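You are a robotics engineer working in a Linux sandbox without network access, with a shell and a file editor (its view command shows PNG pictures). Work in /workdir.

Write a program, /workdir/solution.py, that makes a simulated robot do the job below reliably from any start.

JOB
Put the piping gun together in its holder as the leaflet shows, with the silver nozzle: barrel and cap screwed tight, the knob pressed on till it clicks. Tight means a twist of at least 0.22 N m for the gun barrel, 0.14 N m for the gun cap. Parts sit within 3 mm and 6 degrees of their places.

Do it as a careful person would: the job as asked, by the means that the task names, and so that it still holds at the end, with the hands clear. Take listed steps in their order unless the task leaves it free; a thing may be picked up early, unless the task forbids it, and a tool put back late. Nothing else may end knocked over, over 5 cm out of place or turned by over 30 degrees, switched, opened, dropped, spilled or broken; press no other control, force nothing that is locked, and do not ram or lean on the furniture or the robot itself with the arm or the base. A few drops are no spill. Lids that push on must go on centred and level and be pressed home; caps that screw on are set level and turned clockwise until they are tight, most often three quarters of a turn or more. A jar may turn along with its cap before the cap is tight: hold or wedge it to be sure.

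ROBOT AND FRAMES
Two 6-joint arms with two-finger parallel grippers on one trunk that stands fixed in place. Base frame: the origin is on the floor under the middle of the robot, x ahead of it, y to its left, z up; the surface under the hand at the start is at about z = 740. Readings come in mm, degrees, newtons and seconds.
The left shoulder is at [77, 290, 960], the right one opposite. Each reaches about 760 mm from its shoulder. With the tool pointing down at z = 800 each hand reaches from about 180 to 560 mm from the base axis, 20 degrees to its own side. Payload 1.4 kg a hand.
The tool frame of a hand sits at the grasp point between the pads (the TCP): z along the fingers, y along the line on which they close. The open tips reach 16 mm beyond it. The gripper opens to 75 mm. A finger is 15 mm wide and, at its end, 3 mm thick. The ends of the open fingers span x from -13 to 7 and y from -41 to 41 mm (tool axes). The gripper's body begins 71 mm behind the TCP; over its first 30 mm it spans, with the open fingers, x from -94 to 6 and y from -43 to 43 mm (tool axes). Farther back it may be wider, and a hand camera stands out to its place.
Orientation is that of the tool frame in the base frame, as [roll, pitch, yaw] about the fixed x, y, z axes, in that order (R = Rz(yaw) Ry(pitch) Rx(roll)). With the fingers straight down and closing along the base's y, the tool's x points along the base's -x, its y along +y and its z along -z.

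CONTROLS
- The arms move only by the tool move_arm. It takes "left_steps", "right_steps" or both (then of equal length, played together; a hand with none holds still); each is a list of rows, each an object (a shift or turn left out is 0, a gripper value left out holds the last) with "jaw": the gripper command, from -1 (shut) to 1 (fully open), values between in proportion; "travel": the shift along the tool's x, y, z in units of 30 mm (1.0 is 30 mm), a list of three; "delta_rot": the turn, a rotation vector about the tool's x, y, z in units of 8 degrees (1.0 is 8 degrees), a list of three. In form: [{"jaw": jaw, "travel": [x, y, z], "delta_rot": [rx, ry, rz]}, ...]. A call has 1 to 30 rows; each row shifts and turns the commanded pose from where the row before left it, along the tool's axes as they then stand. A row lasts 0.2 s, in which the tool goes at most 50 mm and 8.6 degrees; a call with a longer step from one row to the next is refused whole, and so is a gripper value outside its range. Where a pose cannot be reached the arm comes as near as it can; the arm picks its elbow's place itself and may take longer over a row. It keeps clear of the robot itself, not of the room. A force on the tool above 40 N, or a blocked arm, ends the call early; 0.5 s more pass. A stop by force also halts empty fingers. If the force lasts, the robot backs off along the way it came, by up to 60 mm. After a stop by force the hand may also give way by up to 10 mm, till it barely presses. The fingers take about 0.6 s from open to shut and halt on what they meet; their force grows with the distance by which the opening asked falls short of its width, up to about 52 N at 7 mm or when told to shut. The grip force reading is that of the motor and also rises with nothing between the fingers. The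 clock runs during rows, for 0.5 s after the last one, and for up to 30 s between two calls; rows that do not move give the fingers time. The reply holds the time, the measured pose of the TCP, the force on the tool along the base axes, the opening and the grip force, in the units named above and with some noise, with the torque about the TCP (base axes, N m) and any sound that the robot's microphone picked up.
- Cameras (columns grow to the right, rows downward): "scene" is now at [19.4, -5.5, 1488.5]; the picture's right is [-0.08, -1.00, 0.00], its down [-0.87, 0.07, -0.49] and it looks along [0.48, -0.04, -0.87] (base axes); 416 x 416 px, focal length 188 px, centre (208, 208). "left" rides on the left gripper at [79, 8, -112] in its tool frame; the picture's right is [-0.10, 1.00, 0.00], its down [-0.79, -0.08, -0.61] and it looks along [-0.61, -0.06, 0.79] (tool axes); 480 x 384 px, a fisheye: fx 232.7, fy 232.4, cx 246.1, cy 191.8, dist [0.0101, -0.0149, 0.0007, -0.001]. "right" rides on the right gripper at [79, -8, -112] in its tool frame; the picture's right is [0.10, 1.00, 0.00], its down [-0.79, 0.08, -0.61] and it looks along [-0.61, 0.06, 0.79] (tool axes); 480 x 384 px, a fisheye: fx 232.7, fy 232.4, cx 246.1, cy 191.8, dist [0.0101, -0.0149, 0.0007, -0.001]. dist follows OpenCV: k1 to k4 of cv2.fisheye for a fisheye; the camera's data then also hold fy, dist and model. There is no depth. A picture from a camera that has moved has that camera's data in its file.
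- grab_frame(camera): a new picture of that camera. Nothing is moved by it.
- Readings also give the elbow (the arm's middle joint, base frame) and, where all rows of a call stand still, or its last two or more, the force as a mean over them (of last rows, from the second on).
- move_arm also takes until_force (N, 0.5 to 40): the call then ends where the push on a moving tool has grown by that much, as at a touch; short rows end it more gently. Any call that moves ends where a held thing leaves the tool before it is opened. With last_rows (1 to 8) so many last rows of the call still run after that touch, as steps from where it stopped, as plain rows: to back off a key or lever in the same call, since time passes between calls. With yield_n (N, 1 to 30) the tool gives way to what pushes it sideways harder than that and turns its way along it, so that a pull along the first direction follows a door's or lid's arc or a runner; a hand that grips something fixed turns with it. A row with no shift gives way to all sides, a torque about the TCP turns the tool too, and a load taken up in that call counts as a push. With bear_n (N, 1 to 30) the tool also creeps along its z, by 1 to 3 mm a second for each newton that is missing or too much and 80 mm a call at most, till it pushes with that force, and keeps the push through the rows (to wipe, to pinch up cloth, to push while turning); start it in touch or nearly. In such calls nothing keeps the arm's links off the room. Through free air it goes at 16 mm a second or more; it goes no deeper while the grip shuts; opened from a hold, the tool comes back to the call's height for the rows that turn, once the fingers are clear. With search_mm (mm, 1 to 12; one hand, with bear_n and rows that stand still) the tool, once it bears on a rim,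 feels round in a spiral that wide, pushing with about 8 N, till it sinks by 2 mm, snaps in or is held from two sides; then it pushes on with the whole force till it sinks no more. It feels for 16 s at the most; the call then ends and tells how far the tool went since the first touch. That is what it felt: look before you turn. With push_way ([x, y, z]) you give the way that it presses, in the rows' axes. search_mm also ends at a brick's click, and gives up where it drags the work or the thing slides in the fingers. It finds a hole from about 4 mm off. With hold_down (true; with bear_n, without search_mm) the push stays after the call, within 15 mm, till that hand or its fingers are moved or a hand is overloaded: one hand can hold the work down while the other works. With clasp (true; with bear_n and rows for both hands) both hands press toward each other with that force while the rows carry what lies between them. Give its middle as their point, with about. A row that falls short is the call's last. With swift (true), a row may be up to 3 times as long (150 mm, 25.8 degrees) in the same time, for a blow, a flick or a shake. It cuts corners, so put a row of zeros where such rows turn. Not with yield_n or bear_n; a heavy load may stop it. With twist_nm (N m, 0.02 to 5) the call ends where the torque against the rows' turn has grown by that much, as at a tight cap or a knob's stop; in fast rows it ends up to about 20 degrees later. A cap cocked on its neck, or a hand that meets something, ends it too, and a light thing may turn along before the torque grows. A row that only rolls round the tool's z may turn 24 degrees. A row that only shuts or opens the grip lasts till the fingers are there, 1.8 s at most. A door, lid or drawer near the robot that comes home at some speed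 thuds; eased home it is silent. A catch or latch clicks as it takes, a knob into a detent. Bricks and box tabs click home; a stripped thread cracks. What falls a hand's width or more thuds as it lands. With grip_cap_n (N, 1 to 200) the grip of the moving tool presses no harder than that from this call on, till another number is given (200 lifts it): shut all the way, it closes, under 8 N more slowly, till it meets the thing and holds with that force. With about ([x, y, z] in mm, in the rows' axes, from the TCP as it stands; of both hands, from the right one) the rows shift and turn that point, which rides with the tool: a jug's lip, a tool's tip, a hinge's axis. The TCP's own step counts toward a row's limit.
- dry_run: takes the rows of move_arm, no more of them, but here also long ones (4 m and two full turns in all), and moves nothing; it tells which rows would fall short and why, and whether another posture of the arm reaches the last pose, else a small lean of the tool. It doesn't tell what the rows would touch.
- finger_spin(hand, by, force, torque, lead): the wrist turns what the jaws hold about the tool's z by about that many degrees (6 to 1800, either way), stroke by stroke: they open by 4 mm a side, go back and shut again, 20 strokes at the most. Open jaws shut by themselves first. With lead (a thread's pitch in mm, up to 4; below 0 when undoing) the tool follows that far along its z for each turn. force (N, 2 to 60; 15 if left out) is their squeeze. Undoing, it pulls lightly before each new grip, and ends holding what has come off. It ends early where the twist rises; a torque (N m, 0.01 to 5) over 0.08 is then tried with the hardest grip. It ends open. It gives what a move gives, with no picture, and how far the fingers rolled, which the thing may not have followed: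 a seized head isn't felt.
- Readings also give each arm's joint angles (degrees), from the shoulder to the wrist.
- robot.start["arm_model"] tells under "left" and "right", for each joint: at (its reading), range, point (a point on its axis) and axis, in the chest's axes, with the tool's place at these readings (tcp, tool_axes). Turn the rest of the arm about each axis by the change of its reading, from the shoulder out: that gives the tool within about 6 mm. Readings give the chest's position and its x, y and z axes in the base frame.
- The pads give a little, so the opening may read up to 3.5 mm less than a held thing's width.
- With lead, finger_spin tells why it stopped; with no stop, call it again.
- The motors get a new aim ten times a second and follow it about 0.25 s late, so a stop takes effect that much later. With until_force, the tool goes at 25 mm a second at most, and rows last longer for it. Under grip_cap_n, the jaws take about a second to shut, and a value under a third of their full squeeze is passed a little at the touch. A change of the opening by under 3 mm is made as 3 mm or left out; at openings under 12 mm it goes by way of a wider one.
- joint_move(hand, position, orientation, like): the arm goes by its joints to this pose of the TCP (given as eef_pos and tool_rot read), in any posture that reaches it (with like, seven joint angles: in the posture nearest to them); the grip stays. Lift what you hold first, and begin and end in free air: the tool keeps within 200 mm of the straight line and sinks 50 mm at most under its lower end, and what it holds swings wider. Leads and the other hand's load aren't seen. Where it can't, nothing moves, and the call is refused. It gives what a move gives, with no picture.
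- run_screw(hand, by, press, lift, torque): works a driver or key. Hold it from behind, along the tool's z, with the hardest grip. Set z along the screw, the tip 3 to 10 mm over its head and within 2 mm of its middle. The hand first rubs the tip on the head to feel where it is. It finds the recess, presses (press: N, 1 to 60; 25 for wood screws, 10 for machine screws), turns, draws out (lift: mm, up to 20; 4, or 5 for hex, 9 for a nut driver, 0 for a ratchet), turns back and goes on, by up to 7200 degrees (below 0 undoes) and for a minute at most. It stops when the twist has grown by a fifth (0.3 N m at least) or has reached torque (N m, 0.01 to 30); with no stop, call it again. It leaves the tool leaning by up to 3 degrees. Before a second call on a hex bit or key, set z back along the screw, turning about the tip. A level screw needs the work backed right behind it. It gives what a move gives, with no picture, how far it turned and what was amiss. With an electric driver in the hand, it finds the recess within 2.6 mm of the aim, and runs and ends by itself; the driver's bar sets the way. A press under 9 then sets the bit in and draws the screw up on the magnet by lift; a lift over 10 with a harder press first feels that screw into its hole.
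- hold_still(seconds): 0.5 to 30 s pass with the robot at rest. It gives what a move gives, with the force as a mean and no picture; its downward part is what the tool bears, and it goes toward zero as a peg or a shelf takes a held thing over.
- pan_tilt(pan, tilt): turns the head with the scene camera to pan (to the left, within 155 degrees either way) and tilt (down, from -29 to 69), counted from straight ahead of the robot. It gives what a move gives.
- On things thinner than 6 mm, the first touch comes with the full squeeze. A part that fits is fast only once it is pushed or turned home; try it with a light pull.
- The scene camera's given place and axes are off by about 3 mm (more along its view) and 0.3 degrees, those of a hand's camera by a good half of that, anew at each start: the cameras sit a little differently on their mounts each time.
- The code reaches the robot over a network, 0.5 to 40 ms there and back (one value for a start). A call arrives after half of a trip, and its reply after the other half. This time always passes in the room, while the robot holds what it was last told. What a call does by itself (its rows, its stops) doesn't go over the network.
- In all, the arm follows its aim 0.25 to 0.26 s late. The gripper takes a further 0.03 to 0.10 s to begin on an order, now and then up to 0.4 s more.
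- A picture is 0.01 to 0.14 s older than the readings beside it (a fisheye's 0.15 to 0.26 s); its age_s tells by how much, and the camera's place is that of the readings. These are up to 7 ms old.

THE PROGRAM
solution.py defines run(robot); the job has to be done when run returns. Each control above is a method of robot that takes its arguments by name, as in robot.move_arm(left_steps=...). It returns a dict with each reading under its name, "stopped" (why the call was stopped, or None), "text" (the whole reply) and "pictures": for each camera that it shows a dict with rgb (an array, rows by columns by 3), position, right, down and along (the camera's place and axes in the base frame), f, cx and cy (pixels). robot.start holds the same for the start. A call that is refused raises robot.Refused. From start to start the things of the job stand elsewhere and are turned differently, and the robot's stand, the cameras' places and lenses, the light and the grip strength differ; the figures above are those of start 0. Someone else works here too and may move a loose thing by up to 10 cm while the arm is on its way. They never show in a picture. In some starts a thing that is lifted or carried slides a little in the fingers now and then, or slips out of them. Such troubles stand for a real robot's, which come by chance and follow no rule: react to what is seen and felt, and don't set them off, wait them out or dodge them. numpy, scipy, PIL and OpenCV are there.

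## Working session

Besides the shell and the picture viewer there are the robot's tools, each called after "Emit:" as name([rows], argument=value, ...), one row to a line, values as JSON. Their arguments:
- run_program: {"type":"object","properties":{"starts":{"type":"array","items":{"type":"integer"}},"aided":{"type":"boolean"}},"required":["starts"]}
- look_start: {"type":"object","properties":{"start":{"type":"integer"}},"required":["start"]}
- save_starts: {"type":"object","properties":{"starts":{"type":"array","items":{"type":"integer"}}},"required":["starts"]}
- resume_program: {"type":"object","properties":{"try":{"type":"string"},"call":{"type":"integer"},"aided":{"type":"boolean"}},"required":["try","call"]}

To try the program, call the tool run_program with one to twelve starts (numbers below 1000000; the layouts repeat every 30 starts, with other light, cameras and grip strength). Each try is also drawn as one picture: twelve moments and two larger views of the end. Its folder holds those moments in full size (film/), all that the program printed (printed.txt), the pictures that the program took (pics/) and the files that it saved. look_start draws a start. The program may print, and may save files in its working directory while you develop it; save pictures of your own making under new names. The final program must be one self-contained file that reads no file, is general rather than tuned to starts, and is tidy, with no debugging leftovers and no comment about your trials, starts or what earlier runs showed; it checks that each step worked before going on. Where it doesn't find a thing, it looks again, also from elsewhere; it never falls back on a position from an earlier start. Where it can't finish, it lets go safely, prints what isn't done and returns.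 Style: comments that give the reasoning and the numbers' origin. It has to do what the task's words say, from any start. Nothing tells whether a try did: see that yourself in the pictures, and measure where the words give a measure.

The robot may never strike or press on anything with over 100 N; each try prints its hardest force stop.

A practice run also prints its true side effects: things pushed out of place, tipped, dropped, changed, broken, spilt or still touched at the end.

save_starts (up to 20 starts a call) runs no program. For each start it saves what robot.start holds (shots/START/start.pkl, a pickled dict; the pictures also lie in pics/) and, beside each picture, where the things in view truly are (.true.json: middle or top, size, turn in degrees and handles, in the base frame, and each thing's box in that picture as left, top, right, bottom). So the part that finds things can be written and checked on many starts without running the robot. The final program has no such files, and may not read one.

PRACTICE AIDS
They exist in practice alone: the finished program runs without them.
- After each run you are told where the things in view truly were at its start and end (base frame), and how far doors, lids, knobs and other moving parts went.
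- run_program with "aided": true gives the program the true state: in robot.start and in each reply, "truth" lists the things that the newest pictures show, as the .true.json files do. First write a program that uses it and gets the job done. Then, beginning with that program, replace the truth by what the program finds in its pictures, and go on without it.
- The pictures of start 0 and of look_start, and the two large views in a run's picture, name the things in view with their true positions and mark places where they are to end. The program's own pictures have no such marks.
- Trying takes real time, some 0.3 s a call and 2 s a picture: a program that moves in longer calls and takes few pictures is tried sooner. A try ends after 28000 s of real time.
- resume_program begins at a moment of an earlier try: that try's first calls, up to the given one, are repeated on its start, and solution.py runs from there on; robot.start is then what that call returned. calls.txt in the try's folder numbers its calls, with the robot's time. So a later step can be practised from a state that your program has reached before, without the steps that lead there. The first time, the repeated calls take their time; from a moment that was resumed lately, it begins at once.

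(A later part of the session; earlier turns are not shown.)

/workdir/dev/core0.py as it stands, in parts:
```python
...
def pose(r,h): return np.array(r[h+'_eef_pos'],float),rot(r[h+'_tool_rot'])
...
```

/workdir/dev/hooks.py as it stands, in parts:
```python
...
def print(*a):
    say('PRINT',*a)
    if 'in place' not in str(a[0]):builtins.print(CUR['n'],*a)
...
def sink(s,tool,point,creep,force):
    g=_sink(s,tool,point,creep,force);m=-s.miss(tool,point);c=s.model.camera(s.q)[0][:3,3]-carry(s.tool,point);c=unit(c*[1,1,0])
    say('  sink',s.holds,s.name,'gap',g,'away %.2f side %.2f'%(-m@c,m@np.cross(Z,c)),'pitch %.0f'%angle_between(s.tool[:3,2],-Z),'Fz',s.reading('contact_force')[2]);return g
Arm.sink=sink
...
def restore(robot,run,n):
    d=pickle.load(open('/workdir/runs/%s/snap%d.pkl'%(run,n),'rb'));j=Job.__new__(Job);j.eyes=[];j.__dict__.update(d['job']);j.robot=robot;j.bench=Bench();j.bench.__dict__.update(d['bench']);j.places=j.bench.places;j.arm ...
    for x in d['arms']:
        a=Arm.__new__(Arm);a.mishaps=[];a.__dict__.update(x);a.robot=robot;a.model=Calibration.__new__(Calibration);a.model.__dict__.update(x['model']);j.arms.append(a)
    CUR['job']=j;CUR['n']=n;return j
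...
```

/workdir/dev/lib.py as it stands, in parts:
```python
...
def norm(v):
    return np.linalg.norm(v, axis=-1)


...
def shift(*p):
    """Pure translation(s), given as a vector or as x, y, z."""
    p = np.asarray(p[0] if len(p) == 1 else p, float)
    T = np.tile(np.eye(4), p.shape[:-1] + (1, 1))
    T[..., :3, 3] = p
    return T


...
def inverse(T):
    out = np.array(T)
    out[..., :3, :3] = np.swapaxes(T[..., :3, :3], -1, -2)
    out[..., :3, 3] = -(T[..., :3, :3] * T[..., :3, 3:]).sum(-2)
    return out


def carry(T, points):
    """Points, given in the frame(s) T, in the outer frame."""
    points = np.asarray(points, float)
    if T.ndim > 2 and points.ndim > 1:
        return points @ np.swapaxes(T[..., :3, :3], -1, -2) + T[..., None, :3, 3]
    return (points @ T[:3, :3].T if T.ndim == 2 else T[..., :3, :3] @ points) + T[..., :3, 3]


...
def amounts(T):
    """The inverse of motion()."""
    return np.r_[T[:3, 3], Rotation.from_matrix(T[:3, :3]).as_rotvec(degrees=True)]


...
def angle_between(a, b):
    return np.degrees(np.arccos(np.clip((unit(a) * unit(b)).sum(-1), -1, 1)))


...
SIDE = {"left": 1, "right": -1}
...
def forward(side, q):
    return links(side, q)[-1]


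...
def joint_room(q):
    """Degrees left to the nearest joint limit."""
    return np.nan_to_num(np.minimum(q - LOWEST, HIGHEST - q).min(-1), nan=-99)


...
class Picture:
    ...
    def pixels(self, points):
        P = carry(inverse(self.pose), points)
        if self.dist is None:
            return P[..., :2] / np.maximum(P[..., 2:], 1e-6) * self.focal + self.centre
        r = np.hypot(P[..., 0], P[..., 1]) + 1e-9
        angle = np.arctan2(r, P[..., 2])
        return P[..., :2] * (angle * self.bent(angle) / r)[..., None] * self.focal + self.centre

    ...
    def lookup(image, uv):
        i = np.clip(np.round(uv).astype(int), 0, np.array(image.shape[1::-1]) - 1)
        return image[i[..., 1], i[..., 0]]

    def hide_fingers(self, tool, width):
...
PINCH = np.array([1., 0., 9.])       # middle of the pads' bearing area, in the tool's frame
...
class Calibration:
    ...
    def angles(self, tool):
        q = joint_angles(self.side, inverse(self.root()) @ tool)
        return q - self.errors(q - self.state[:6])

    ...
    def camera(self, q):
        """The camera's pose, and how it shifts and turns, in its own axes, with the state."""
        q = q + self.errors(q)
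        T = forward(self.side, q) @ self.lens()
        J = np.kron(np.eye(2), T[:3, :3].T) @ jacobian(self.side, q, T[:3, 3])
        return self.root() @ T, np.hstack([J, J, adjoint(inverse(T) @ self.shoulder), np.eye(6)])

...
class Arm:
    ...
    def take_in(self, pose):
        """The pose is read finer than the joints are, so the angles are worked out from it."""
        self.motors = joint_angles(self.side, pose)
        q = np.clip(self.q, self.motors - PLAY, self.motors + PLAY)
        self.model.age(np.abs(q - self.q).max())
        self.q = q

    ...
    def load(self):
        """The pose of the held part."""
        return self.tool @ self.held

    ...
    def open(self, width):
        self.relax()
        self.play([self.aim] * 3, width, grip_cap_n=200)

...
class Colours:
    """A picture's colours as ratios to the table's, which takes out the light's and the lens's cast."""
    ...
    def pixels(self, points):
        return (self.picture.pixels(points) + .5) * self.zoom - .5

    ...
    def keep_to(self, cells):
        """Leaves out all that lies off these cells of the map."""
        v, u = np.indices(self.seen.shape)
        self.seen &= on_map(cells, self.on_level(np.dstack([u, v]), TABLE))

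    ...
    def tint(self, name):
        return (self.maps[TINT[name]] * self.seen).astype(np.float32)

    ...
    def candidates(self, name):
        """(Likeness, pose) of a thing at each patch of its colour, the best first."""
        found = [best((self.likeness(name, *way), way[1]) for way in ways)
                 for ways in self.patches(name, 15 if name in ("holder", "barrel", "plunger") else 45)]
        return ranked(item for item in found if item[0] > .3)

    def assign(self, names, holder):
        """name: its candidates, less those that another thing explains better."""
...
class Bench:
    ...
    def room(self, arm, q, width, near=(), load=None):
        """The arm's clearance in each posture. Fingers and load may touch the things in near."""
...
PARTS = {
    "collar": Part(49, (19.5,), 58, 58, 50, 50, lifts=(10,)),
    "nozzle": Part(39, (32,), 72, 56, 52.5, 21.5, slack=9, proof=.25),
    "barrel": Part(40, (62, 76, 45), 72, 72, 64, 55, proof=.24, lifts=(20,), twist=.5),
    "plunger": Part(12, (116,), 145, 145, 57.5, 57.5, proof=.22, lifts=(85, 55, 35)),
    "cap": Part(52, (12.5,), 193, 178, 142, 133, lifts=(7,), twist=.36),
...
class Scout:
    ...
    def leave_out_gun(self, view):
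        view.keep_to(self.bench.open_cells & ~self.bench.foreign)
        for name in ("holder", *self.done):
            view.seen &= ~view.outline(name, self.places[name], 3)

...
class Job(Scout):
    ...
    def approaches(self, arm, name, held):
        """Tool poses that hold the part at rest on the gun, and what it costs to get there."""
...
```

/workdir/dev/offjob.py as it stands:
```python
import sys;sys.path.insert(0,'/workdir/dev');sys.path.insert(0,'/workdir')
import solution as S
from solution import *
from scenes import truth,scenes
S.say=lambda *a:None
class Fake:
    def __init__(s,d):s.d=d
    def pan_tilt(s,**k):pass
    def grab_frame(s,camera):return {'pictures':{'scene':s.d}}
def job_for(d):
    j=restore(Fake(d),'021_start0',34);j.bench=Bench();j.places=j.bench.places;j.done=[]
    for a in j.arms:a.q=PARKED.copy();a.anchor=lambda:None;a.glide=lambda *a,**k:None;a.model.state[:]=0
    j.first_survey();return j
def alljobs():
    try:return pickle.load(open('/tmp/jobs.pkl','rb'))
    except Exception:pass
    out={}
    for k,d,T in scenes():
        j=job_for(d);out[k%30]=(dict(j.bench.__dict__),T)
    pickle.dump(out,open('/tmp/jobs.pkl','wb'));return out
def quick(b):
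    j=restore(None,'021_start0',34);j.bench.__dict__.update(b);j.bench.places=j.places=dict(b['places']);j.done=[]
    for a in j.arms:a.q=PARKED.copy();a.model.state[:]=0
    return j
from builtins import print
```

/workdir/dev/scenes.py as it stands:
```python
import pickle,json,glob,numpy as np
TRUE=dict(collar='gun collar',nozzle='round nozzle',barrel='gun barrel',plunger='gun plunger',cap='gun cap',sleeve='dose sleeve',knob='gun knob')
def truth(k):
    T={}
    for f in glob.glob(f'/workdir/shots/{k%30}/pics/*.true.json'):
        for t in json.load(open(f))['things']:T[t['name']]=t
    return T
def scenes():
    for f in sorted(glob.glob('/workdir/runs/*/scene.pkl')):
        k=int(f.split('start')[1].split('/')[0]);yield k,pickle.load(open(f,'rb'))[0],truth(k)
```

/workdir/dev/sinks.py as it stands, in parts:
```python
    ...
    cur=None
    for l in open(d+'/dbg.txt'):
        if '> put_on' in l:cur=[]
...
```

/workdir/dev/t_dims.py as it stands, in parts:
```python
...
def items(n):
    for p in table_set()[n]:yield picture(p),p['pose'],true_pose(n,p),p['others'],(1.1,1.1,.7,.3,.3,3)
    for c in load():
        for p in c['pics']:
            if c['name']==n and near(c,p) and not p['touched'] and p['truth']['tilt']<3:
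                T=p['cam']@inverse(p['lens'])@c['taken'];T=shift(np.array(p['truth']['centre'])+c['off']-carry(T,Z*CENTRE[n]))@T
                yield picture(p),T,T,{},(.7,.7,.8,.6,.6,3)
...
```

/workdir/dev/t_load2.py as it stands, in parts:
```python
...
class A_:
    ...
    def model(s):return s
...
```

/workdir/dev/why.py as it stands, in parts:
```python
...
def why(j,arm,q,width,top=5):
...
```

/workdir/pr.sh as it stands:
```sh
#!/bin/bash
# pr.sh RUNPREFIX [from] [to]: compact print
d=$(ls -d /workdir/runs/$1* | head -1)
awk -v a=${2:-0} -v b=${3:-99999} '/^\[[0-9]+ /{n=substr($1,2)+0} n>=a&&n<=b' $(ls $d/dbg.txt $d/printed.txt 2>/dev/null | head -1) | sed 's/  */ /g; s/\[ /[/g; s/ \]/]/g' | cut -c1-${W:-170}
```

```bash
cd /workdir; W=200 ./pr.sh 035_start212 1110 1150 | grep -v "SNAP" | head -40; python dev/moves.py 035.212 1112 1124; cat dev/moves.py | head -12
```

```text
[1112 1444] fit holder 0.49 d [-0.47 0.06 -0.17 -0.01 0.05 0.02] mid [480.8 1.6 768.7] tilt 0.1 
[1113 1445] > press right
[1123 1456] !! move_arm stopped in row 2 (right hand): the arm was blocked; the commanded pose is now the measured one {'stops so far': 1, 'stopped in row 2 (right hand)': 'the arm was blocked; the co
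[1123 1456] < press TROUBLE stopped in row 2 (right hand): the arm was blocked; the commanded pose is now the measured one
[1123 1456] < fasten TROUBLE stopped in row 2 (right hand): the arm was blocked; the commanded pose is now the measured one
[1123 1456] < add TROUBLE stopped in row 2 (right hand): the arm was blocked; the commanded pose is now the measured one
[1123 1456] PRINT Trouble: stopped in row 2 (right hand): the arm was blocked; the commanded pose is now the measured one.
[1123 1456] > recover knob
[1124 1457] !! move_arm None {'stops so far': 1}
[1125 1458] !! move_arm None {'stops so far': 1}
[1126 1459] !! move_arm None {'stops so far': 1}
[1126 1459] > add knob
[1126 1459] > confirm knob 188
[1127 1460] !! joint_move None {'stops so far': 1}
[1128 1466] !! move_arm None {'stops so far': 1}
[1129 1472] !! move_arm None {'stops so far': 1}
[1130 1474] !! hold_still None {'stops so far': 1}
[1131 1474] fit holder 0.65 d [-0.84 -1. 0.04 -0.08 0.06 -0.08] mid [480.4 0.5 768.9] tilt 0.1 
[1131 1474] fit knob 0.75 d [-0.04 -0.01 -0.5 0.25 0.15 0.] mid [481.2 1.5 935.5] tilt 0.3 [485.0, 0.0, 936.0] yaw -46.0 tilt 0
[1131 1474] < confirm True
[1131 1474] > fasten knob
[1132 1475] !! move_arm None {'stops so far': 1}
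[1133 1476] !! hold_still None {'stops so far': 1}
[1134 1476] fit holder 0.86 d [-0.23 -0.61 0.13 -0.05 0.01 -0.05] mid [481. 0.9 769.] tilt 0.1 
[1135 1478] !! move_arm None {'stops so far': 1}
[1135 1478] > press left
[1136 1478] !! move_arm None {'stops so far': 1}
[1137 1479] !! move_arm None {'stops so far': 1}
[1138 1480] !! move_arm None {'stops so far': 1}
[1139 1480] !! move_arm None {'stops so far': 1}
[1140 1482] !! move_arm None {'stops so far': 1}
[1141 1483] !! move_arm None {'stops so far': 1}
[1142 1484] !! move_arm None {'stops so far': 1}
[1143 1485] !! move_arm None {'stops so far': 1}
[1144 1486] !! move_arm None {'stops so far': 1}
[1145 1487] !! move_arm None {'stops so far': 1}
[1146 1488] !! move_arm None {'stops so far': 1}
[1147 1489] !! move_arm None {'stops so far': 1}
[1148 1490] !! move_arm stopped in row 2 (left hand): the arm was blocked; the commanded pose is now the measured one {'heard': 'snap', 'stops so far': 2, 'stopped in row 2 (left hand)': 'the arm was 
[1148 1490] < press TROUBLE stopped in row 2 (left hand): the arm was blocked; the commanded pose is now the measured one
1113 r q [ 31.3  25.6  88.6  21.9  74.5 -14.6] aim-q [-0.  -0.   0.9 -0.8 -0.   0.1] p [481.7   2.1 942. ] F [1.0, 0.5, 0.8] w 55.9
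1114 r q [ 31.3  25.6  89.5  21.1  74.5 -14.6] aim-q [-0.1  0.   0.6 -0.7 -0.   0.1] p [480.6   1.4 937.6] F [-0.6, 0.7, 0.1] w 55.9
1115 r q [ 31.2  25.6  89.7  20.7  74.4 -14.7] aim-q [ 0.   0.   0.4 -0.4  0.   0.2] p [481.2   1.4 937.2] F [-0.1, 0.0, 0.5] w 32.5
1116 r q [ 31.2  25.6  89.7  21.3  74.6 -14.7] aim-q [ 0.   1.4  1.2  2.6  0.4 -0. ] p [480.1   0.1 936.3] F [2.1, 1.6, 3.4] w 32.5
1117 r q [ 31.2  25.7  89.7  21.2  74.5 -14.8] aim-q [0.  2.  1.7 4.3 0.8 0.1] p [480.4   0.3 935.3] F [0.4, 0.8, 6.2] w 32.5
1118 r q [ 31.2  25.8  89.5  21.5  74.5 -14.8] aim-q [0.  2.6 2.4 5.6 1.1 0.1] p [480.2   0.1 935. ] F [-0.5, 0.9, 7.3] w 32.5
1119 r q [ 31.2  25.8  89.6  21.6  74.6 -14.8] aim-q [0.  3.3 2.9 7.  1.3 0.1] p [479.8  -0.4 934.3] F [0.2, -0.2, 8.9] w 32.5
1120 r q [ 31.2  25.9  89.6  21.7  74.6 -14.9] aim-q [0.1 3.9 3.5 8.4 1.6 0.2] p [479.6  -1.1 933. ] F [-0.2, 0.8, 11.5] w 32.5
1121 r q [ 31.2  25.9  89.7  21.8  74.6 -14.9] aim-q [0.1 4.6 3.9 9.8 1.9 0.2] p [478.9  -1.6 932. ] F [-0.1, 0.5, 12.8] w 32.5
1122 r q [ 31.2  25.9  89.6  22.   74.6 -15. ] aim-q [ 0.1  5.3  4.5 11.1  2.2  0.2] p [478.5  -2.  931.6] F [0.5, 1.4, 15.5] w 32.5
1123 r q [ 31.2  25.6  89.7  19.3  74.  -14.9] aim-q [-0.1 -0.   0.   0.  -0.   0.1] p [485.7   4.7 940.7] F [0.8, 0.4, -0.3] w 32.5
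1124 r q [ 31.2  25.6  89.6  21.   74.  -14.9] aim-q [ 0.   0.   0.1 -1.8  0.   0. ] p [480.6   1.5 936.9] F [0.0, -0.2, 0.4] w 32.5
import sys,pickle;sys.path.insert(0,'/workdir/dev')
from lib import *
np.set_printoptions(precision=1,suppress=True,linewidth=220)
r,lo,hi=sys.argv[1],int(sys.argv[2]),int(sys.argv[3])
D=pickle.load(open('/workdir/runs/'+r.replace('.','_start')+'/log.pkl','rb'))
for m in D['log']:
    if m['kind']=='move' and lo<=m['n']<=hi:print(m['n'],m['arm'][0],'q',m['q'],'aim-q',m['aim']-m['q'],'p',carry(m['tool'],PINCH),'F',m['F'],'w',m['w'])
```

```bash
cd /workdir; cat > dev/t_press.py <<'E'
import sys,pickle,glob,re;sys.path.insert(0,'/workdir/dev')
from lib import *
np.set_printoptions(precision=1,suppress=True,linewidth=220)
for d in sorted(sum([glob.glob('/workdir/runs/'+r.replace('.','_start')) for r in sys.argv[1:]],[])):
    try:t=open(d+'/dbg.txt').read()
    except Exception:continue
    sn=[int(x) for x in re.findall(r"\[(\d+) \d+\] !! .*'heard': 'snap'",t)]
    if not sn:continue
    M={m['n']:m for m in pickle.load(open(d+'/log.pkl','rb'))['log'] if m['kind']=='move'}
    for n in sn:
        a,b=M.get(n-1),M.get(n)
        if a and b:print(d[-12:],n,a['arm'][0],'before F %.1f'%a['F'][2],'lag4 %.1f'%(a['aim']-a['q'])[3],'z %.1f'%carry(a['tool'],PINCH)[2],'| at F %.1f'%b['F'][2],'lag4 %.1f'%(b['aim']-b['q'])[3],'z %.1f'%carry(b['tool'],PINCH)[2],'pitch %.0f'%angle_between(a['tool'][:3,2],-Z))
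E
python dev/t_press.py '029.*' '034.*' '035.*' '031.*' '032.*'
```

```text
029_start100 657 r before F 14.1 lag4 2.5 z 934.0 | at F 16.6 lag4 3.3 z 932.4 pitch 13
029_start102 669 l before F 12.4 lag4 -0.2 z 937.0 | at F 15.0 lag4 0.1 z 936.2 pitch 14
029_start103 661 r before F 17.2 lag4 4.8 z 931.1 | at F 16.9 lag4 5.1 z 930.0 pitch 14
029_start106 661 l before F 16.9 lag4 6.7 z 934.3 | at F 17.6 lag4 7.1 z 932.9 pitch 24
029_start112 646 r before F 13.9 lag4 2.1 z 934.8 | at F 16.3 lag4 2.4 z 933.7 pitch 14
029_start115 714 l before F 13.6 lag4 0.3 z 937.1 | at F 15.1 lag4 0.7 z 935.9 pitch 13
/029_start86 651 r before F 13.6 lag4 0.9 z 935.8 | at F 14.7 lag4 1.2 z 934.5 pitch 13
/029_start87 662 r before F 15.6 lag4 0.9 z 937.2 | at F 16.2 lag4 2.0 z 936.1 pitch 23
/029_start88 624 r before F 15.5 lag4 0.4 z 938.6 | at F 15.1 lag4 0.6 z 937.6 pitch 14
/029_start89 635 l before F 13.9 lag4 4.3 z 935.8 | at F 17.1 lag4 4.8 z 934.8 pitch 16
/029_start98 729 r before F 13.0 lag4 -0.2 z 938.3 | at F 15.0 lag4 0.1 z 937.7 pitch 14
/029_start99 659 l before F 14.6 lag4 5.4 z 932.6 | at F 15.3 lag4 6.0 z 931.1 pitch 15
031_start121 889 l before F 14.1 lag4 1.5 z 936.5 | at F 13.6 lag4 1.8 z 935.5 pitch 13
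031_start123 949 l before F 13.5 lag4 1.7 z 935.1 | at F 14.8 lag4 2.4 z 934.0 pitch 14
031_start132 976 l before F 14.0 lag4 1.3 z 938.3 | at F 16.6 lag4 1.0 z 937.3 pitch 14
031_start136 988 l before F 15.0 lag4 5.7 z 934.3 | at F 16.8 lag4 6.9 z 932.9 pitch 23
032_start126 824 l before F 16.9 lag4 10.4 z 931.2 | at F 18.6 lag4 11.5 z 929.6 pitch 34
032_start140 808 r before F 16.1 lag4 1.9 z 937.4 | at F 17.3 lag4 2.3 z 936.6 pitch 14
032_start149 778 l before F 15.9 lag4 4.8 z 934.9 | at F 17.0 lag4 5.3 z 933.9 pitch 16
032_start150 850 l before F 16.5 lag4 12.0 z 934.7 | at F 17.9 lag4 13.4 z 932.4 pitch 35
/032_start67 858 r before F 15.5 lag4 -0.1 z 938.7 | at F 15.5 lag4 -0.4 z 937.9 pitch 15
034_start192 664 l before F 15.4 lag4 1.3 z 934.2 | at F 17.7 lag4 1.0 z 933.1 pitch 14
034_start195 664 l before F 13.8 lag4 4.6 z 935.0 | at F 17.3 lag4 5.2 z 934.3 pitch 24
034_start196 657 l before F 15.2 lag4 6.3 z 934.4 | at F 16.5 lag4 6.8 z 933.6 pitch 24
034_start197 658 r before F 17.2 lag4 10.0 z 931.5 | at F 17.0 lag4 11.2 z 930.2 pitch 34
034_start198 664 l before F 16.4 lag4 3.2 z 936.7 | at F 19.3 lag4 3.6 z 935.6 pitch 15
034_start199 653 r before F 14.4 lag4 1.4 z 936.4 | at F 16.6 lag4 2.0 z 934.7 pitch 14
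034_start200 642 r before F 15.7 lag4 2.7 z 937.6 | at F 16.9 lag4 3.0 z 936.4 pitch 14
034_start201 690 r before F 14.9 lag4 0.0 z 935.2 | at F 16.7 lag4 0.5 z 934.5 pitch 13
034_start203 636 r before F 15.7 lag4 2.9 z 935.8 | at F 17.8 lag4 3.2 z 934.6 pitch 14
034_start204 631 l before F 16.8 lag4 9.4 z 935.6 | at F 18.8 lag4 10.4 z 934.2 pitch 35
034_start205 661 r before F 12.8 lag4 0.8 z 937.6 | at F 15.4 lag4 1.2 z 936.6 pitch 14
034_start207 664 r before F 13.8 lag4 1.9 z 936.8 | at F 14.5 lag4 2.4 z 935.9 pitch 23
035_start212 1148 l before F 15.5 lag4 13.4 z 930.8 | at F 0.0 lag4 0.0 z 936.1 pitch 44
035_start228 1106 l before F 14.8 lag4 2.0 z 934.9 | at F 16.5 lag4 2.7 z 933.7 pitch 14
```

```bash
cd /workdir; cat > dev/t_press2.py <<'E'
import sys,pickle,glob,re;sys.path.insert(0,'/workdir/dev')
from lib import *
np.set_printoptions(precision=1,suppress=True,linewidth=220)
def show(d,m,tag):
    s=SIDE[m['arm']];e=amounts(inverse(forward(s,m['q']))@forward(s,m['aim']))
    print(d[-12:],m['n'],tag,m['arm'][0],'F %.1f'%m['F'][2],'lag',m['aim']-m['q'],'pos %.0f rot %.1f'%(norm(e[:3]),norm(e[3:])),'pitch %.0f'%angle_between(m['tool'][:3,2],-Z),'elbow %.0f'%m['q'][2])
for r,ns in (('035_start212',None),('032_start150',[849,850]),('032_start126',[824]),('034_start197',[658]),('034_start204',[631])):
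    d='/workdir/runs/'+r;t=open(d+'/dbg.txt').read()
    M={m['n']:m for m in pickle.load(open(d+'/log.pkl','rb'))['log'] if m['kind']=='move'}
    if ns is None:
        for n in map(int,re.findall(r"\[(\d+) \d+\] !! move_arm stopped.*blocked",t)):show(d,M[n-1],'last before block')
        for n in (1284,1285,1286,1287):show(d,M[n],'no block')
    else:
        for n in ns:show(d,M[n],'ok')
E
python dev/t_press2.py; grep -h -B1 -A1 "blocked" runs/035_start212/dbg.txt | head -3 | cut -c1-400
```

```text
035_start212 1122 last before block r F 15.5 lag [ 0.1  5.3  4.5 11.1  2.2  0.2] pos 112 rot 21.0 pitch 44 elbow 90
035_start212 1147 last before block l F 15.5 lag [-0.1  5.3  4.3 13.4  0.3  0.1] pos 122 rot 23.0 pitch 44 elbow 94
035_start212 1181 last before block r F 25.0 lag [-0.   8.7  6.4 13.   4.1 -0. ] pos 144 rot 28.5 pitch 32 elbow 70
035_start212 1204 last before block l F 17.5 lag [ 0.   6.2  4.4 13.4  3.9  0.1] pos 125 rot 24.3 pitch 44 elbow 89
035_start212 1226 last before block l F 14.1 lag [ 0.   5.4  4.1 12.5 -2.1 -0.1] pos 115 rot 22.0 pitch 44 elbow 91
035_start212 1253 last before block r F 16.2 lag [-0.2  6.1  4.6 12.  -3.4 -0.1] pos 120 rot 23.0 pitch 44 elbow 85
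035_start212 1314 last before block l F 24.5 lag [ 0.   8.2  6.2 15.2  2.6 -0.1] pos 150 rot 29.8 pitch 32 elbow 76
035_start212 1340 last before block r F 25.1 lag [ 0.1  8.2  6.2 11.8  9.8 -0.3] pos 143 rot 27.8 pitch 43 elbow 73
035_start212 1284 no block r F 21.6 lag [ 0.   8.3  4.6 10.5 -4.  -0.1] pos 121 rot 23.8 pitch 34 elbow 64
035_start212 1285 no block r F 23.6 lag [ 0.   9.   5.1 11.2 -4.3 -0.1] pos 131 rot 25.6 pitch 33 elbow 64
035_start212 1286 no block r F 24.7 lag [-0.   9.1  5.6 11.8 -4.6 -0.3] pos 136 rot 27.0 pitch 33 elbow 64
035_start212 1287 no block r F 26.6 lag [-0.   9.6  6.2 12.  -5.  -0.4] pos 144 rot 28.4 pitch 33 elbow 64
032_start150 849 ok l F 16.5 lag [ 0.5  6.7  2.4 12.   2.   0.6] pos 100 rot 21.2 pitch 35 elbow 90
032_start150 850 ok l F 17.9 lag [ 0.5  7.3  2.5 13.4  2.   0.6] pos 109 rot 23.3 pitch 35 elbow 91
032_start126 824 ok l F 18.6 lag [ 0.3  6.7  5.2 11.5  1.9  0.8] pos 118 rot 23.6 pitch 33 elbow 87
034_start197 658 ok r F 17.0 lag [ 0.2  6.   5.5 11.2  1.1  0.2] pos 117 rot 22.7 pitch 33 elbow 86
034_start204 631 ok l F 18.8 lag [-0.1  5.8  3.6 10.4 -0.9 -0.1] pos 98 rot 19.9 pitch 34 elbow 90
[1113 1445] > press right
[1123 1456] !! move_arm stopped in row 2 (right hand): the arm was blocked; the commanded pose is now the measured one {'stops so far': 1, 'stopped in row 2 (right hand)': 'the arm was blocked; the commanded pose is now the measured one'}
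[1123 1456] < press TROUBLE stopped in row 2 (right hand): the arm was blocked; the commanded pose is now the measured one
```

```bash
cd /workdir; W=170 ./pr.sh 035_start217 258 302 | grep -v "SNAP\|   \. " | head -34; python dev/moves.py 035.217 270 281; cat dev/why.py
```

```text
[258 437] < put_on TROUBLE the barrel has to be taken anew
[258 437] < add TROUBLE the barrel has to be taken anew
[258 437] PRINT Trouble: the barrel has to be taken anew.
[258 437] > recover barrel
[261 440] > add barrel
[261 440] > find barrel
[261 440] > survey
[264 445] > inspect barrel
[267 451] around 1.00 overlap 0.98
[267 451] recognise barrel [518. 277.8 759.9] tilt 90 head -0 truth [520.0, 282.0, 760.0] yaw 90.0 tilt 90
[267 451] < inspect True
[267 451] > pick barrel
[270 455] fit barrel 0.50 d [-0.01 0.62 0.05 -0.03 0.19 0.] mid [518. 278.4 760.1] tilt 90.0 [520.0, 282.0, 760.0] yaw 90.0 tilt 90
[273 457] fit barrel 0.58 d [-0.01 -0.26 0.44 0.2 -0.05 0.] mid [518.5 278. 759.9] tilt 90.1 [520.0, 282.0, 760.0] yaw 90.0 tilt 90
[279 464] fit barrel 0.61 d [0.16 0.6 -0.84 0.21 0.16 -0.01] mid [517.9 278.1 801.9] tilt 90.4 [520.0, 282.0, 802.0] yaw 90.0 tilt 90
[279 464] fit barrel 0.61 d [0.16 0.6 -0.84 0.21 0.16 -0.01] mid [517.9 278.1 801.9] tilt 90.4 [520.0, 282.0, 802.0] yaw 90.0 tilt 90
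[279 464] load barrel moved [0.8 0.5 0.1 0. 0.2 0.1] 
[279 464] > put_on left
[279 464] < put_on TROUBLE no free way for the arm
[279 464] < add TROUBLE no free way for the arm
[279 464] PRINT Trouble: no free way for the arm.
[279 464] > recover barrel
[281 475] > add barrel
[281 475] > put_on left
[281 475] < put_on TROUBLE no free way for the arm
[281 475] < add TROUBLE no free way for the arm
[281 475] PRINT Trouble: no free way for the arm.
[281 475] > recover barrel
[283 485] > add barrel
[283 485] > put_on left
[283 485] < put_on TROUBLE no free way for the arm
[283 485] < add TROUBLE no free way for the arm
[283 485] PRINT Trouble: no free way for the arm.
[283 485] > recover barrel
271 l q [ 3.2 68.6 40.4 69.5 92.9  0.6] aim-q [ 0.2  0.1  0.6 -0.5 -0.1 -0.3] p [536.1 280.  781.2] F [7.7, -0.1, 0.1] w 62.0
274 l q [ 3.3 69.7 42.1 66.6 92.9  0.5] aim-q [ 0.3  0.4  0.3 -0.5 -0.1 -0.1] p [536.4 279.3 763.6] F [-5.2, 0.1, 0.5] w 62.0
275 l q [ 3.5 69.9 42.6 66.  92.9  0.5] aim-q [ 0.2  0.2  0.7 -0.7 -0.1  0. ] p [536.2 277.8 760.3] F [3.1, 0.5, 1.7] w 62.0
276 l q [ 3.5 69.9 43.5 65.4 92.9  0.5] aim-q [ 0.2  0.2 -0.2 -0.1 -0.1  0. ] p [534.2 277.7 756.7] F [-0.6, -0.7, 0.8] w 39.0
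277 l q [ 3.5 68.  37.6 73.3 92.9  0.5] aim-q [-0.  -0.3 -0.1  0.2  0.  -0. ] p [533.9 277.6 798.6] F [-2.7, 0.8, -0.6] w 39.0
280 l q [ 3.5 67.8 38.4 72.8 92.9  0.5] aim-q [ 0.   0.2 -0.8  0.4  0.  -0. ] p [533.2 277.6 796.9] F [-5.4, 0.6, -0.1] w 39.0
281 l q [ 3.5 67.3 34.1 77.8 92.9  0.5] aim-q [-0.   0.6 -2.1  1.3 -0.  -0. ] p [531.8 277.7 820.5] F [4.3, -0.1, -0.9] w 39.0
from offjob import *
np.set_printoptions(precision=0)
def why(j,arm,q,width,top=5):
    fr=arm.model.links(q);balls=np.vstack([finger_balls(width),BODY_BALLS,[*carry(arm.model.mount,-10*Z),CAMERA_RADIUS]])
    P=np.vstack([carry(fr[-1],balls[:,:3]),*[carry(fr[k],g[:,:3]) for k,g in ARM_BALLS.items()]]);B=np.vstack([balls,*ARM_BALLS.values()])
    o=[]
    for n,d in j.bench.distances(P).items():
        d=d-B[:,3]
        for k in np.argsort(d)[:2]:o.append((d[k],n,B[k],P[k]))
    for d,n,b,p in sorted(o,key=lambda x:x[0])[:top]:print('  %.0f'%d,n,b,p)
    print('  tool z',fr[-1][:3,2].round(2).tolist(),'x',fr[-1][:3,0].round(2).tolist(),'elbow',fr[2][:3,3],'wrist',fr[3][:3,3],fr[4][:3,3])
def at(r,n):
    d='/workdir/runs/'+r.replace('.','_start');import glob
    k=max(x for x in [int(f.split('snap')[-1][:-4]) for f in glob.glob(d+'/snap*.pkl')] if x<=n)
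    D=pickle.load(open(d+'/log.pkl','rb'));j=restore(None,r.replace('.','_start'),k)
    rec=[x for x in D['log'] if x['kind']=='rec' and x['n']<=n][-1];j.places.update(rec['places'])
    f=[x for x in D['log'] if x['kind']=='fit' and x['n']<=n and x['name']==rec['name'] and x['others']];f=max([x for x in f if x['n']==f[-1]['n']],key=lambda x:x['score']);j.places[rec['name']]=f['pose']
    if n==rec['n']:
        p=Picture(D['pics'][n]);p.pose=rec['cam'];p.usable=np.frombuffer(zlib.decompress(rec['usable']),'u1').reshape(p.usable.shape);j.places.update(rec['places']);j.places[rec['name']]=j.recognise(p,rec['name'],rec['target'])
    m=[x for x in D['log'] if x['kind']=='move' and x['n']<=n][-1]
    return j,j.arms[m['arm']=='right'],m
if __name__=='__main__':
  for a in sys.argv[1:]:
    r,n=a.split(':');j,arm,m=at(r,int(n));print(a,m['q'],m['F']);why(j,arm,m['q'],m['w'],7)
```

```bash
cd /workdir/dev; cat > t_tmp.py <<'E'
from why import *
j=restore(None,'035_start217',281);arm=j.arms[0];part=PARTS['barrel']
print(arm.q,arm.holds,joint_room(arm.q))
tools,cost=j.approaches(arm,'barrel',arm.held);print(cost.round(1).tolist())
goal=arm.model.angles(shift(0,0,part.clear+20-part.rest)@tools[cost.argmin()]);print('goal',goal,joint_room(goal))
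load=(arm.holds,arm.held)
print('ends',j.bench.room(arm,np.array([arm.q,goal]),arm.width,load=load))
why(j,arm,arm.q,arm.width,4);why(j,arm,goal,arm.width,4)
print(j.bench.room(arm,np.linspace(arm.q,goal,20),arm.width,load=load))
print({n:p[:3,3] for n,p in j.places.items()})
E
python t_tmp.py
```

```text
[ 4. 67. 34. 78. 93.  1.] barrel 4.130140469596533
[inf, inf, inf, 4.8, 6.1, inf, inf, inf, inf, inf, inf, inf, inf, inf, inf, inf, inf, inf, inf, inf, inf, inf, inf, inf, inf, inf, inf, inf, inf, inf, inf, inf, inf, inf, inf, inf]
goal [ 69.  39. 125. -75. 161.   0.] 13.096905877501072
ends [27. 18.]
  27 1 [ 68.   0. -74.  50.] [646. 274. 995.]
  37 1 [-84. -28. -72.  17.] [617. 250. 901.]
  73 table [ -1. -21.  15.   2.] [534. 257. 814.]
  73 table [  6. -21.  15.   2.] [527. 257. 814.]
  tool z [-0.01, 0.0, -1.0] x [-1.0, -0.0, 0.01] elbow [ 327.  288. 1061.] wrist [ 578.  277. 1069.] [578. 277. 995.]
  43 robot [ -44.    0. -205.   47.] [172. -55. 937.]
  44 table [  86.    8. -121.   24.] [256. -47. 808.]
  50 robot [245.   0.  60.  45.] [182.  14. 940.]
  67 holder [  86.    8. -121.   24.] [256. -47. 808.]
  tool z [1.0, 0.0, 0.01] x [0.01, -0.01, -1.0] elbow [ 132.  124. 1161.] wrist [182.  14. 940.] [210. -54. 938.]
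[ 27.  -9. -42. -50. -50. -42. -23. -17.  -2.  -2.   6.   4.   6.   0. -11. -22.  -2.   2.   8.  18.]
{'holder': array([383., -53., 740.]), 'cap': array([ 433., -195.,  740.]), 'sleeve': array([ 530., -149.,  740.]), 'knob': array([ 562., -248.,  740.]), 'plunger': array([547., -52., 740.]), 'collar': array([383., -53., 790.]), 'nozzle': array([383., -53., 762.])}
```

```bash
cd /workdir; F='SNAP\|   \. \|around\|< add\|> add\|> find\|> survey\|< inspect\|> inspect\|< find\|< pick\|> recover\|fit holder'; echo 223; W=130 ./pr.sh 035_start223 132 150 | grep -v "$F" | head -7; W=130 ./pr.sh 035_start223 347 368 | grep -v "$F" | head -12;  echo 234; W=130 ./pr.sh 035_start234 145 346 | grep -v "$F" | awk '!/None/ || NR%4==0' | head -42; echo 239; W=130 ./pr.sh 035_start239 181 227 | grep -v "$F" | head -16
```

```text
223
[132 212] fit nozzle 0.80 d [-0.99 0.26 0.75 -0.1 0.33 0.01] mid [390.6 -134.3 797.3] tilt 1.1 [395.0, -137.0, 797.0] yaw 73.0 til
[132 212] fit nozzle 0.80 d [-0.99 0.26 0.75 -0.1 0.33 0.01] mid [390.6 -134.3 797.3] tilt 1.1 [395.0, -137.0, 797.0] yaw 73.0 til
[132 212] load nozzle moved [0.3 0.7 -0.9 -0.1 0.3 0.] 
[132 212] > put_on right
[133 214] DROP nozzle [426. -83. 835.] tilt 4.56
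[134 215] !! move_arm None {'heard': 'thud, thud'}
[134 215] < put_on TROUBLE test drop of the nozzle
[347 633] PRINT Trouble: the nozzle is nowhere to be seen.
[356 649] recognise nozzle None truth 
[359 656] recognise nozzle [564.2 -166.2 752.5] tilt 67 head 137 truth 
[362 662] recognise nozzle None truth 
[365 666] recognise nozzle [570.3 -159.8 756.] tilt 180 head 82 truth 
[368 670] recognise nozzle [567.9 -167. 754.9] tilt 173 head -55 truth 
[368 670] > pick nozzle
[368 670] > make_room nozzle
[368 670] PRINT Trouble: the nozzle was where no grip takes it.
234
[145 225] fit nozzle 0.56 d [-0.27 -0.24 0.54 0.13 0.04 0.] mid [582.4 291.1 796.6] tilt 0.9 [579.0, 285.0, 798.0] yaw 94.0 tilt 1
[145 225] fit nozzle 0.56 d [-0.27 -0.24 0.54 0.13 0.04 0.] mid [582.4 291.1 796.6] tilt 0.9 [579.0, 285.0, 798.0] yaw 94.0 tilt 1
[145 225] load nozzle moved [0. -0.3 -0.6 -0.1 0. 0.] 
[145 225] > put_on left
[146 226] DROP nozzle [576. 233. 839.] tilt 4.06
[147 228] < put_on TROUBLE test drop of the nozzle
[147 228] PRINT Trouble: test drop of the nozzle.
[182 298] PRINT Trouble: the nozzle is nowhere to be seen.
[191 314] recognise nozzle None truth [686.0, 258.0, 757.0] yaw 111.0 tilt 180
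[201 335] recognise nozzle [405.8 -20.2 752.1] tilt 67 head 163 truth [686.0, 258.0, 757.0] yaw 111.0 tilt 180
[204 341] recognise nozzle [452.8 -77.1 752.2] tilt 67 head -92 truth [686.0, 258.0, 757.0] yaw 111.0 tilt 180
[207 344] recognise nozzle [362. -102.1 756.5] tilt 180 head -36 truth [686.0, 258.0, 757.0] yaw 111.0 tilt 180
[213 353] recognise nozzle [361.9 -99.3 752.] tilt 67 head 12 truth [686.0, 258.0, 757.0] yaw 111.0 tilt 180
[231 390] PRINT Trouble: the nozzle is nowhere to be seen.
[240 405] recognise nozzle [371.6 -100.1 752.1] tilt 67 head -161 truth [686.0, 258.0, 757.0] yaw 111.0 tilt 180
[243 409] recognise nozzle [374. -105.1 753.6] tilt 67 head -164 truth [686.0, 258.0, 757.0] yaw 111.0 tilt 180
[243 409] > pick nozzle
[248 428] fit nozzle 0.14 d [0.12 0.51 -0.42 -0.68 0.38 0.33] mid [372.6 -107.6 753.6] tilt 67.0 [686.0, 258.0, 757.0] yaw 111.0 t
[248 428] PRINT Trouble: the nozzle is no longer there.
[258 451] recognise nozzle [411. -11.8 752.1] tilt 67 head -152 truth [686.0, 258.0, 757.0] yaw 111.0 tilt 180
[261 456] recognise nozzle [350.4 27.5 756.5] tilt 0 head 109 truth [686.0, 258.0, 757.0] yaw 111.0 tilt 180
[261 456] > pick nozzle
[265 469] fit nozzle 0.09 d [-0.66 -0.57 0. 0.01 -0. 0.] mid [355.8 25. 756.5] tilt 0.0 [686.0, 258.0, 757.0] yaw 111.0 tilt 180
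[265 469] PRINT Trouble: the nozzle is no longer there.
[274 487] recognise nozzle [404. -31.8 752.1] tilt 67 head 125 truth [686.0, 258.0, 757.0] yaw 111.0 tilt 180
[278 500] recognise nozzle [362.5 -102.4 756.4] tilt 180 head -52 truth [686.0, 258.0, 757.0] yaw 111.0 tilt 180
[281 508] recognise nozzle [373.6 -112.2 752.1] tilt 67 head 170 truth [686.0, 258.0, 757.0] yaw 111.0 tilt 180
[284 512] recognise nozzle [366.6 -95.2 752.2] tilt 67 head -114 truth [686.0, 258.0, 757.0] yaw 111.0 tilt 180
[314 585] recognise nozzle [378.3 -101.5 756.5] tilt 180 head 109 truth [686.0, 258.0, 757.0] yaw 111.0 tilt 180
[318 598] recognise nozzle None truth 
[322 614] recognise nozzle [367.8 -90.4 756.4] tilt 180 head -146 truth 
[325 620] recognise nozzle [370.2 -101.7 752.2] tilt 67 head 168 truth [686.0, 258.0, 757.0] yaw 111.0 tilt 180
[328 626] recognise nozzle [360.8 -117.2 756.] tilt 112 head 61 truth 
[328 626] PRINT Trouble: the nozzle is nowhere to be seen.
[337 643] recognise nozzle [361.7 -97. 752.2] tilt 67 head -112 truth [686.0, 258.0, 757.0] yaw 111.0 tilt 180
[340 648] recognise nozzle [372.7 -100.6 752.4] tilt 67 head -154 truth [686.0, 258.0, 757.0] yaw 111.0 tilt 180
[343 654] recognise nozzle [371. -103. 756.4] tilt 180 head -84 truth [686.0, 258.0, 757.0] yaw 111.0 tilt 180
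[346 658] recognise nozzle [370.2 -99.6 756.7] tilt 180 head 121 truth 
[346 658] > pick nozzle
[346 658] > make_room nozzle
[346 658] PRINT Trouble: the nozzle was where no grip takes it.
239
[182 284] fit nozzle 0.53 d [-2.63 -0.36 0.35 -0.16 0.57 -0.] mid [315.5 116.3 795.5] tilt 67.9 [317.0, 115.0, 794.0] yaw -5.0 til
[182 284] fit nozzle 0.54 d [-2.6 -0.36 0.35 -0.16 0.58 -0.] mid [315.6 116.3 795.4] tilt 67.9 [317.0, 115.0, 794.0] yaw -5.0 tilt
[182 284] load nozzle moved [1.1 -0.3 -2. 0.1 0.6 -0.1] 
[182 284] > put_on left
[182 284] DROP nozzle [315. 132. 789.] tilt 67.88
[183 286] < put_on TROUBLE test drop of the nozzle
[183 286] PRINT Trouble: test drop of the nozzle.
[193 304] recognise nozzle [327.8 62.7 756.2] tilt 180 head -29 truth [326.0, 63.0, 757.0] yaw 143.0 tilt 180
[196 309] recognise nozzle [328.6 59.9 751.5] tilt 67 head 113 truth [326.0, 63.0, 757.0] yaw 143.0 tilt 180
[199 313] recognise nozzle [328. 63.1 756.] tilt 180 head -124 truth [326.0, 63.0, 757.0] yaw 143.0 tilt 180
[202 317] recognise nozzle [327.3 62.9 756.9] tilt 180 head 163 truth [326.0, 63.0, 757.0] yaw 143.0 tilt 180
[202 317] > pick nozzle
[202 317] > make_room nozzle
[208 331] PRINT Trouble: the nozzle was where no grip takes it.
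[218 350] recognise nozzle [277.2 78.3 756.5] tilt 180 head -93 truth 
[221 356] recognise nozzle [278.5 78.8 756.6] tilt 180 head 89 truth 
```

```bash
cd /workdir/dev; cat > t_tmp.py <<'E'
from offjob import *
D=pickle.load(open('/workdir/runs/035_start234/log.pkl','rb'));j=quick(D['bench'])
n=[n for n,p in D['pics'].items() if p['camera']=='scene' and n>147][0];p=Picture(D['pics'][n]);v=Colours(p,j.bench.open_cells);v.keep_to(j.bench.open_cells)
im=cv2.resize(p.rgb,None,fx=2,fy=2);uv=v.pixels(np.array([686.,258,750])+(j.places['holder'][:3,3]-(485,100,740))).astype(int)
a=im.copy();b=im*(.4+.6*v.seen[...,None]);c=np.dstack([v.maps['grey']*255]*3)
cr=lambda x:cv2.resize(x[uv[1]-60:uv[1]+60,uv[0]-70:uv[0]+70],None,fx=3,fy=3)
cv2.imwrite('/workdir/v/a.png',np.hstack([cr(a),cr(b),cr(c)])[...,::-1]);print(n,j.places['holder'][:3,3])
print([(round(s,2),q[:3,3]) for s,q in v.candidates('nozzle')])
E
python t_tmp.py
```

```text
154 [487.17 105.83 740.  ]
[(np.float32(0.74), array([ 357.72, -102.59,  740.  ])), (0.59, array([344.22, 593.52, 745.6 ])), (0.57, array([531.3 , 722.59, 773.  ])), (0.57, array([390.62, 581.88, 745.6 ])), (0.55, array([402.87, 759.22, 745.6 ])), (0.55, array([486.73, 591.  , 745.6 ])), (0.54, array([589.43, 689.37, 745.6 ])), (0.48, array([512.76,  44.13, 745.6 ])), (0.47, array([422.22, -41.22, 745.6 ]))][ WARN:0@0.489] global loadsave.cpp:1063 imwrite_ Unsupported depth image for selected encoder is fallbacked to CV_8U.
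```

View /workdir/v/a.png

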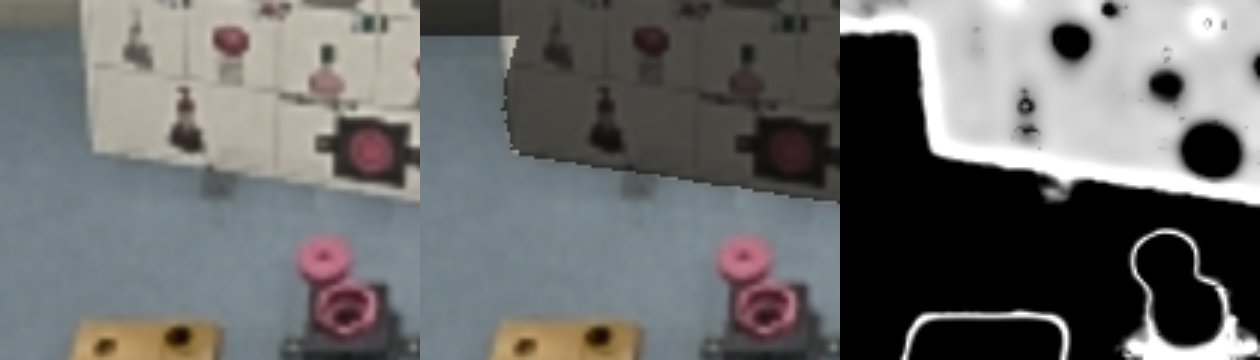

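```bash
cd /workdir/dev; cat > t_tmp.py <<'E'
from offjob import *
np.set_printoptions(precision=0)
D=pickle.load(open('/workdir/runs/035_start234/log.pkl','rb'));j=restore(None,'035_start234',150) if 0 else None
import glob
k=min(x for x in [int(f.split('snap')[-1][:-4]) for f in glob.glob('/workdir/runs/035_start234/snap*.pkl')] if x>147);j=restore(None,'035_start234',k)
recs={x['n'] for x in D['log'] if x['kind']=='rec'};T=np.array([688.,264,750]);ims=[]
for n,d in D['pics'].items():
    if not 150<n<232 or d['camera']=='scene' or n in recs:continue
    arm=j.arms[d['camera']=='right'];p=Picture(d);arm.take_in(p.pose@inverse(arm.model.mount));p.pose=arm.model.camera(arm.q)[0];p.hide_fingers(p.pose@inverse(arm.model.mount),75)
    v=Colours(p,j.bench.open_cells);j.leave_out_gun(v);uv=p.pixels(T)
    c=v.assign([o for o in PARTS if o not in j.done],j.places['holder'])
    print(n,uv,'dist %.0f'%norm(p.pose[:3,3]-T),[('%.2f'%s,q[:2,3]) for s,q in c.get('nozzle',[])][:3],['%.2f'%s for s,q in v.candidates('nozzle') if norm(q[:3,3]-T)<60])
    if Picture.lookup(p.usable,uv):
        g=cv2.resize(v.tint('nozzle')*255,(480,384));ims.append(np.vstack([cv2.resize(cv2.getRectSubPix(x.astype('u1'),(80,80),tuple(uv)),(200,200)) for x in (p.rgb,np.dstack([g]*3))]))
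cv2.imwrite('/workdir/v/a.png',np.hstack(ims[:7])[...,::-1])
E
python t_tmp.py
```

```text
163 [385.  85.] dist 340 [] []
167 [353. 207.] dist 564 [] []
171 [243. 170.] dist 388 [] []
175 [459. 182.] dist 582 [] []
179 [263. 260.] dist 490 [] []
182 [416. 183.] dist 493 [] []
197 [359. 125.] dist 395 [('0.65', array([426., -12.]))] []
216 [330. 213.] dist 573 [] []
220 [208. 165.] dist 392 [] []
224 [363. 232.] dist 653 [] []
228 [221. 265.] dist 477 [] []
231 [311. 250.] dist 527 [] []
```

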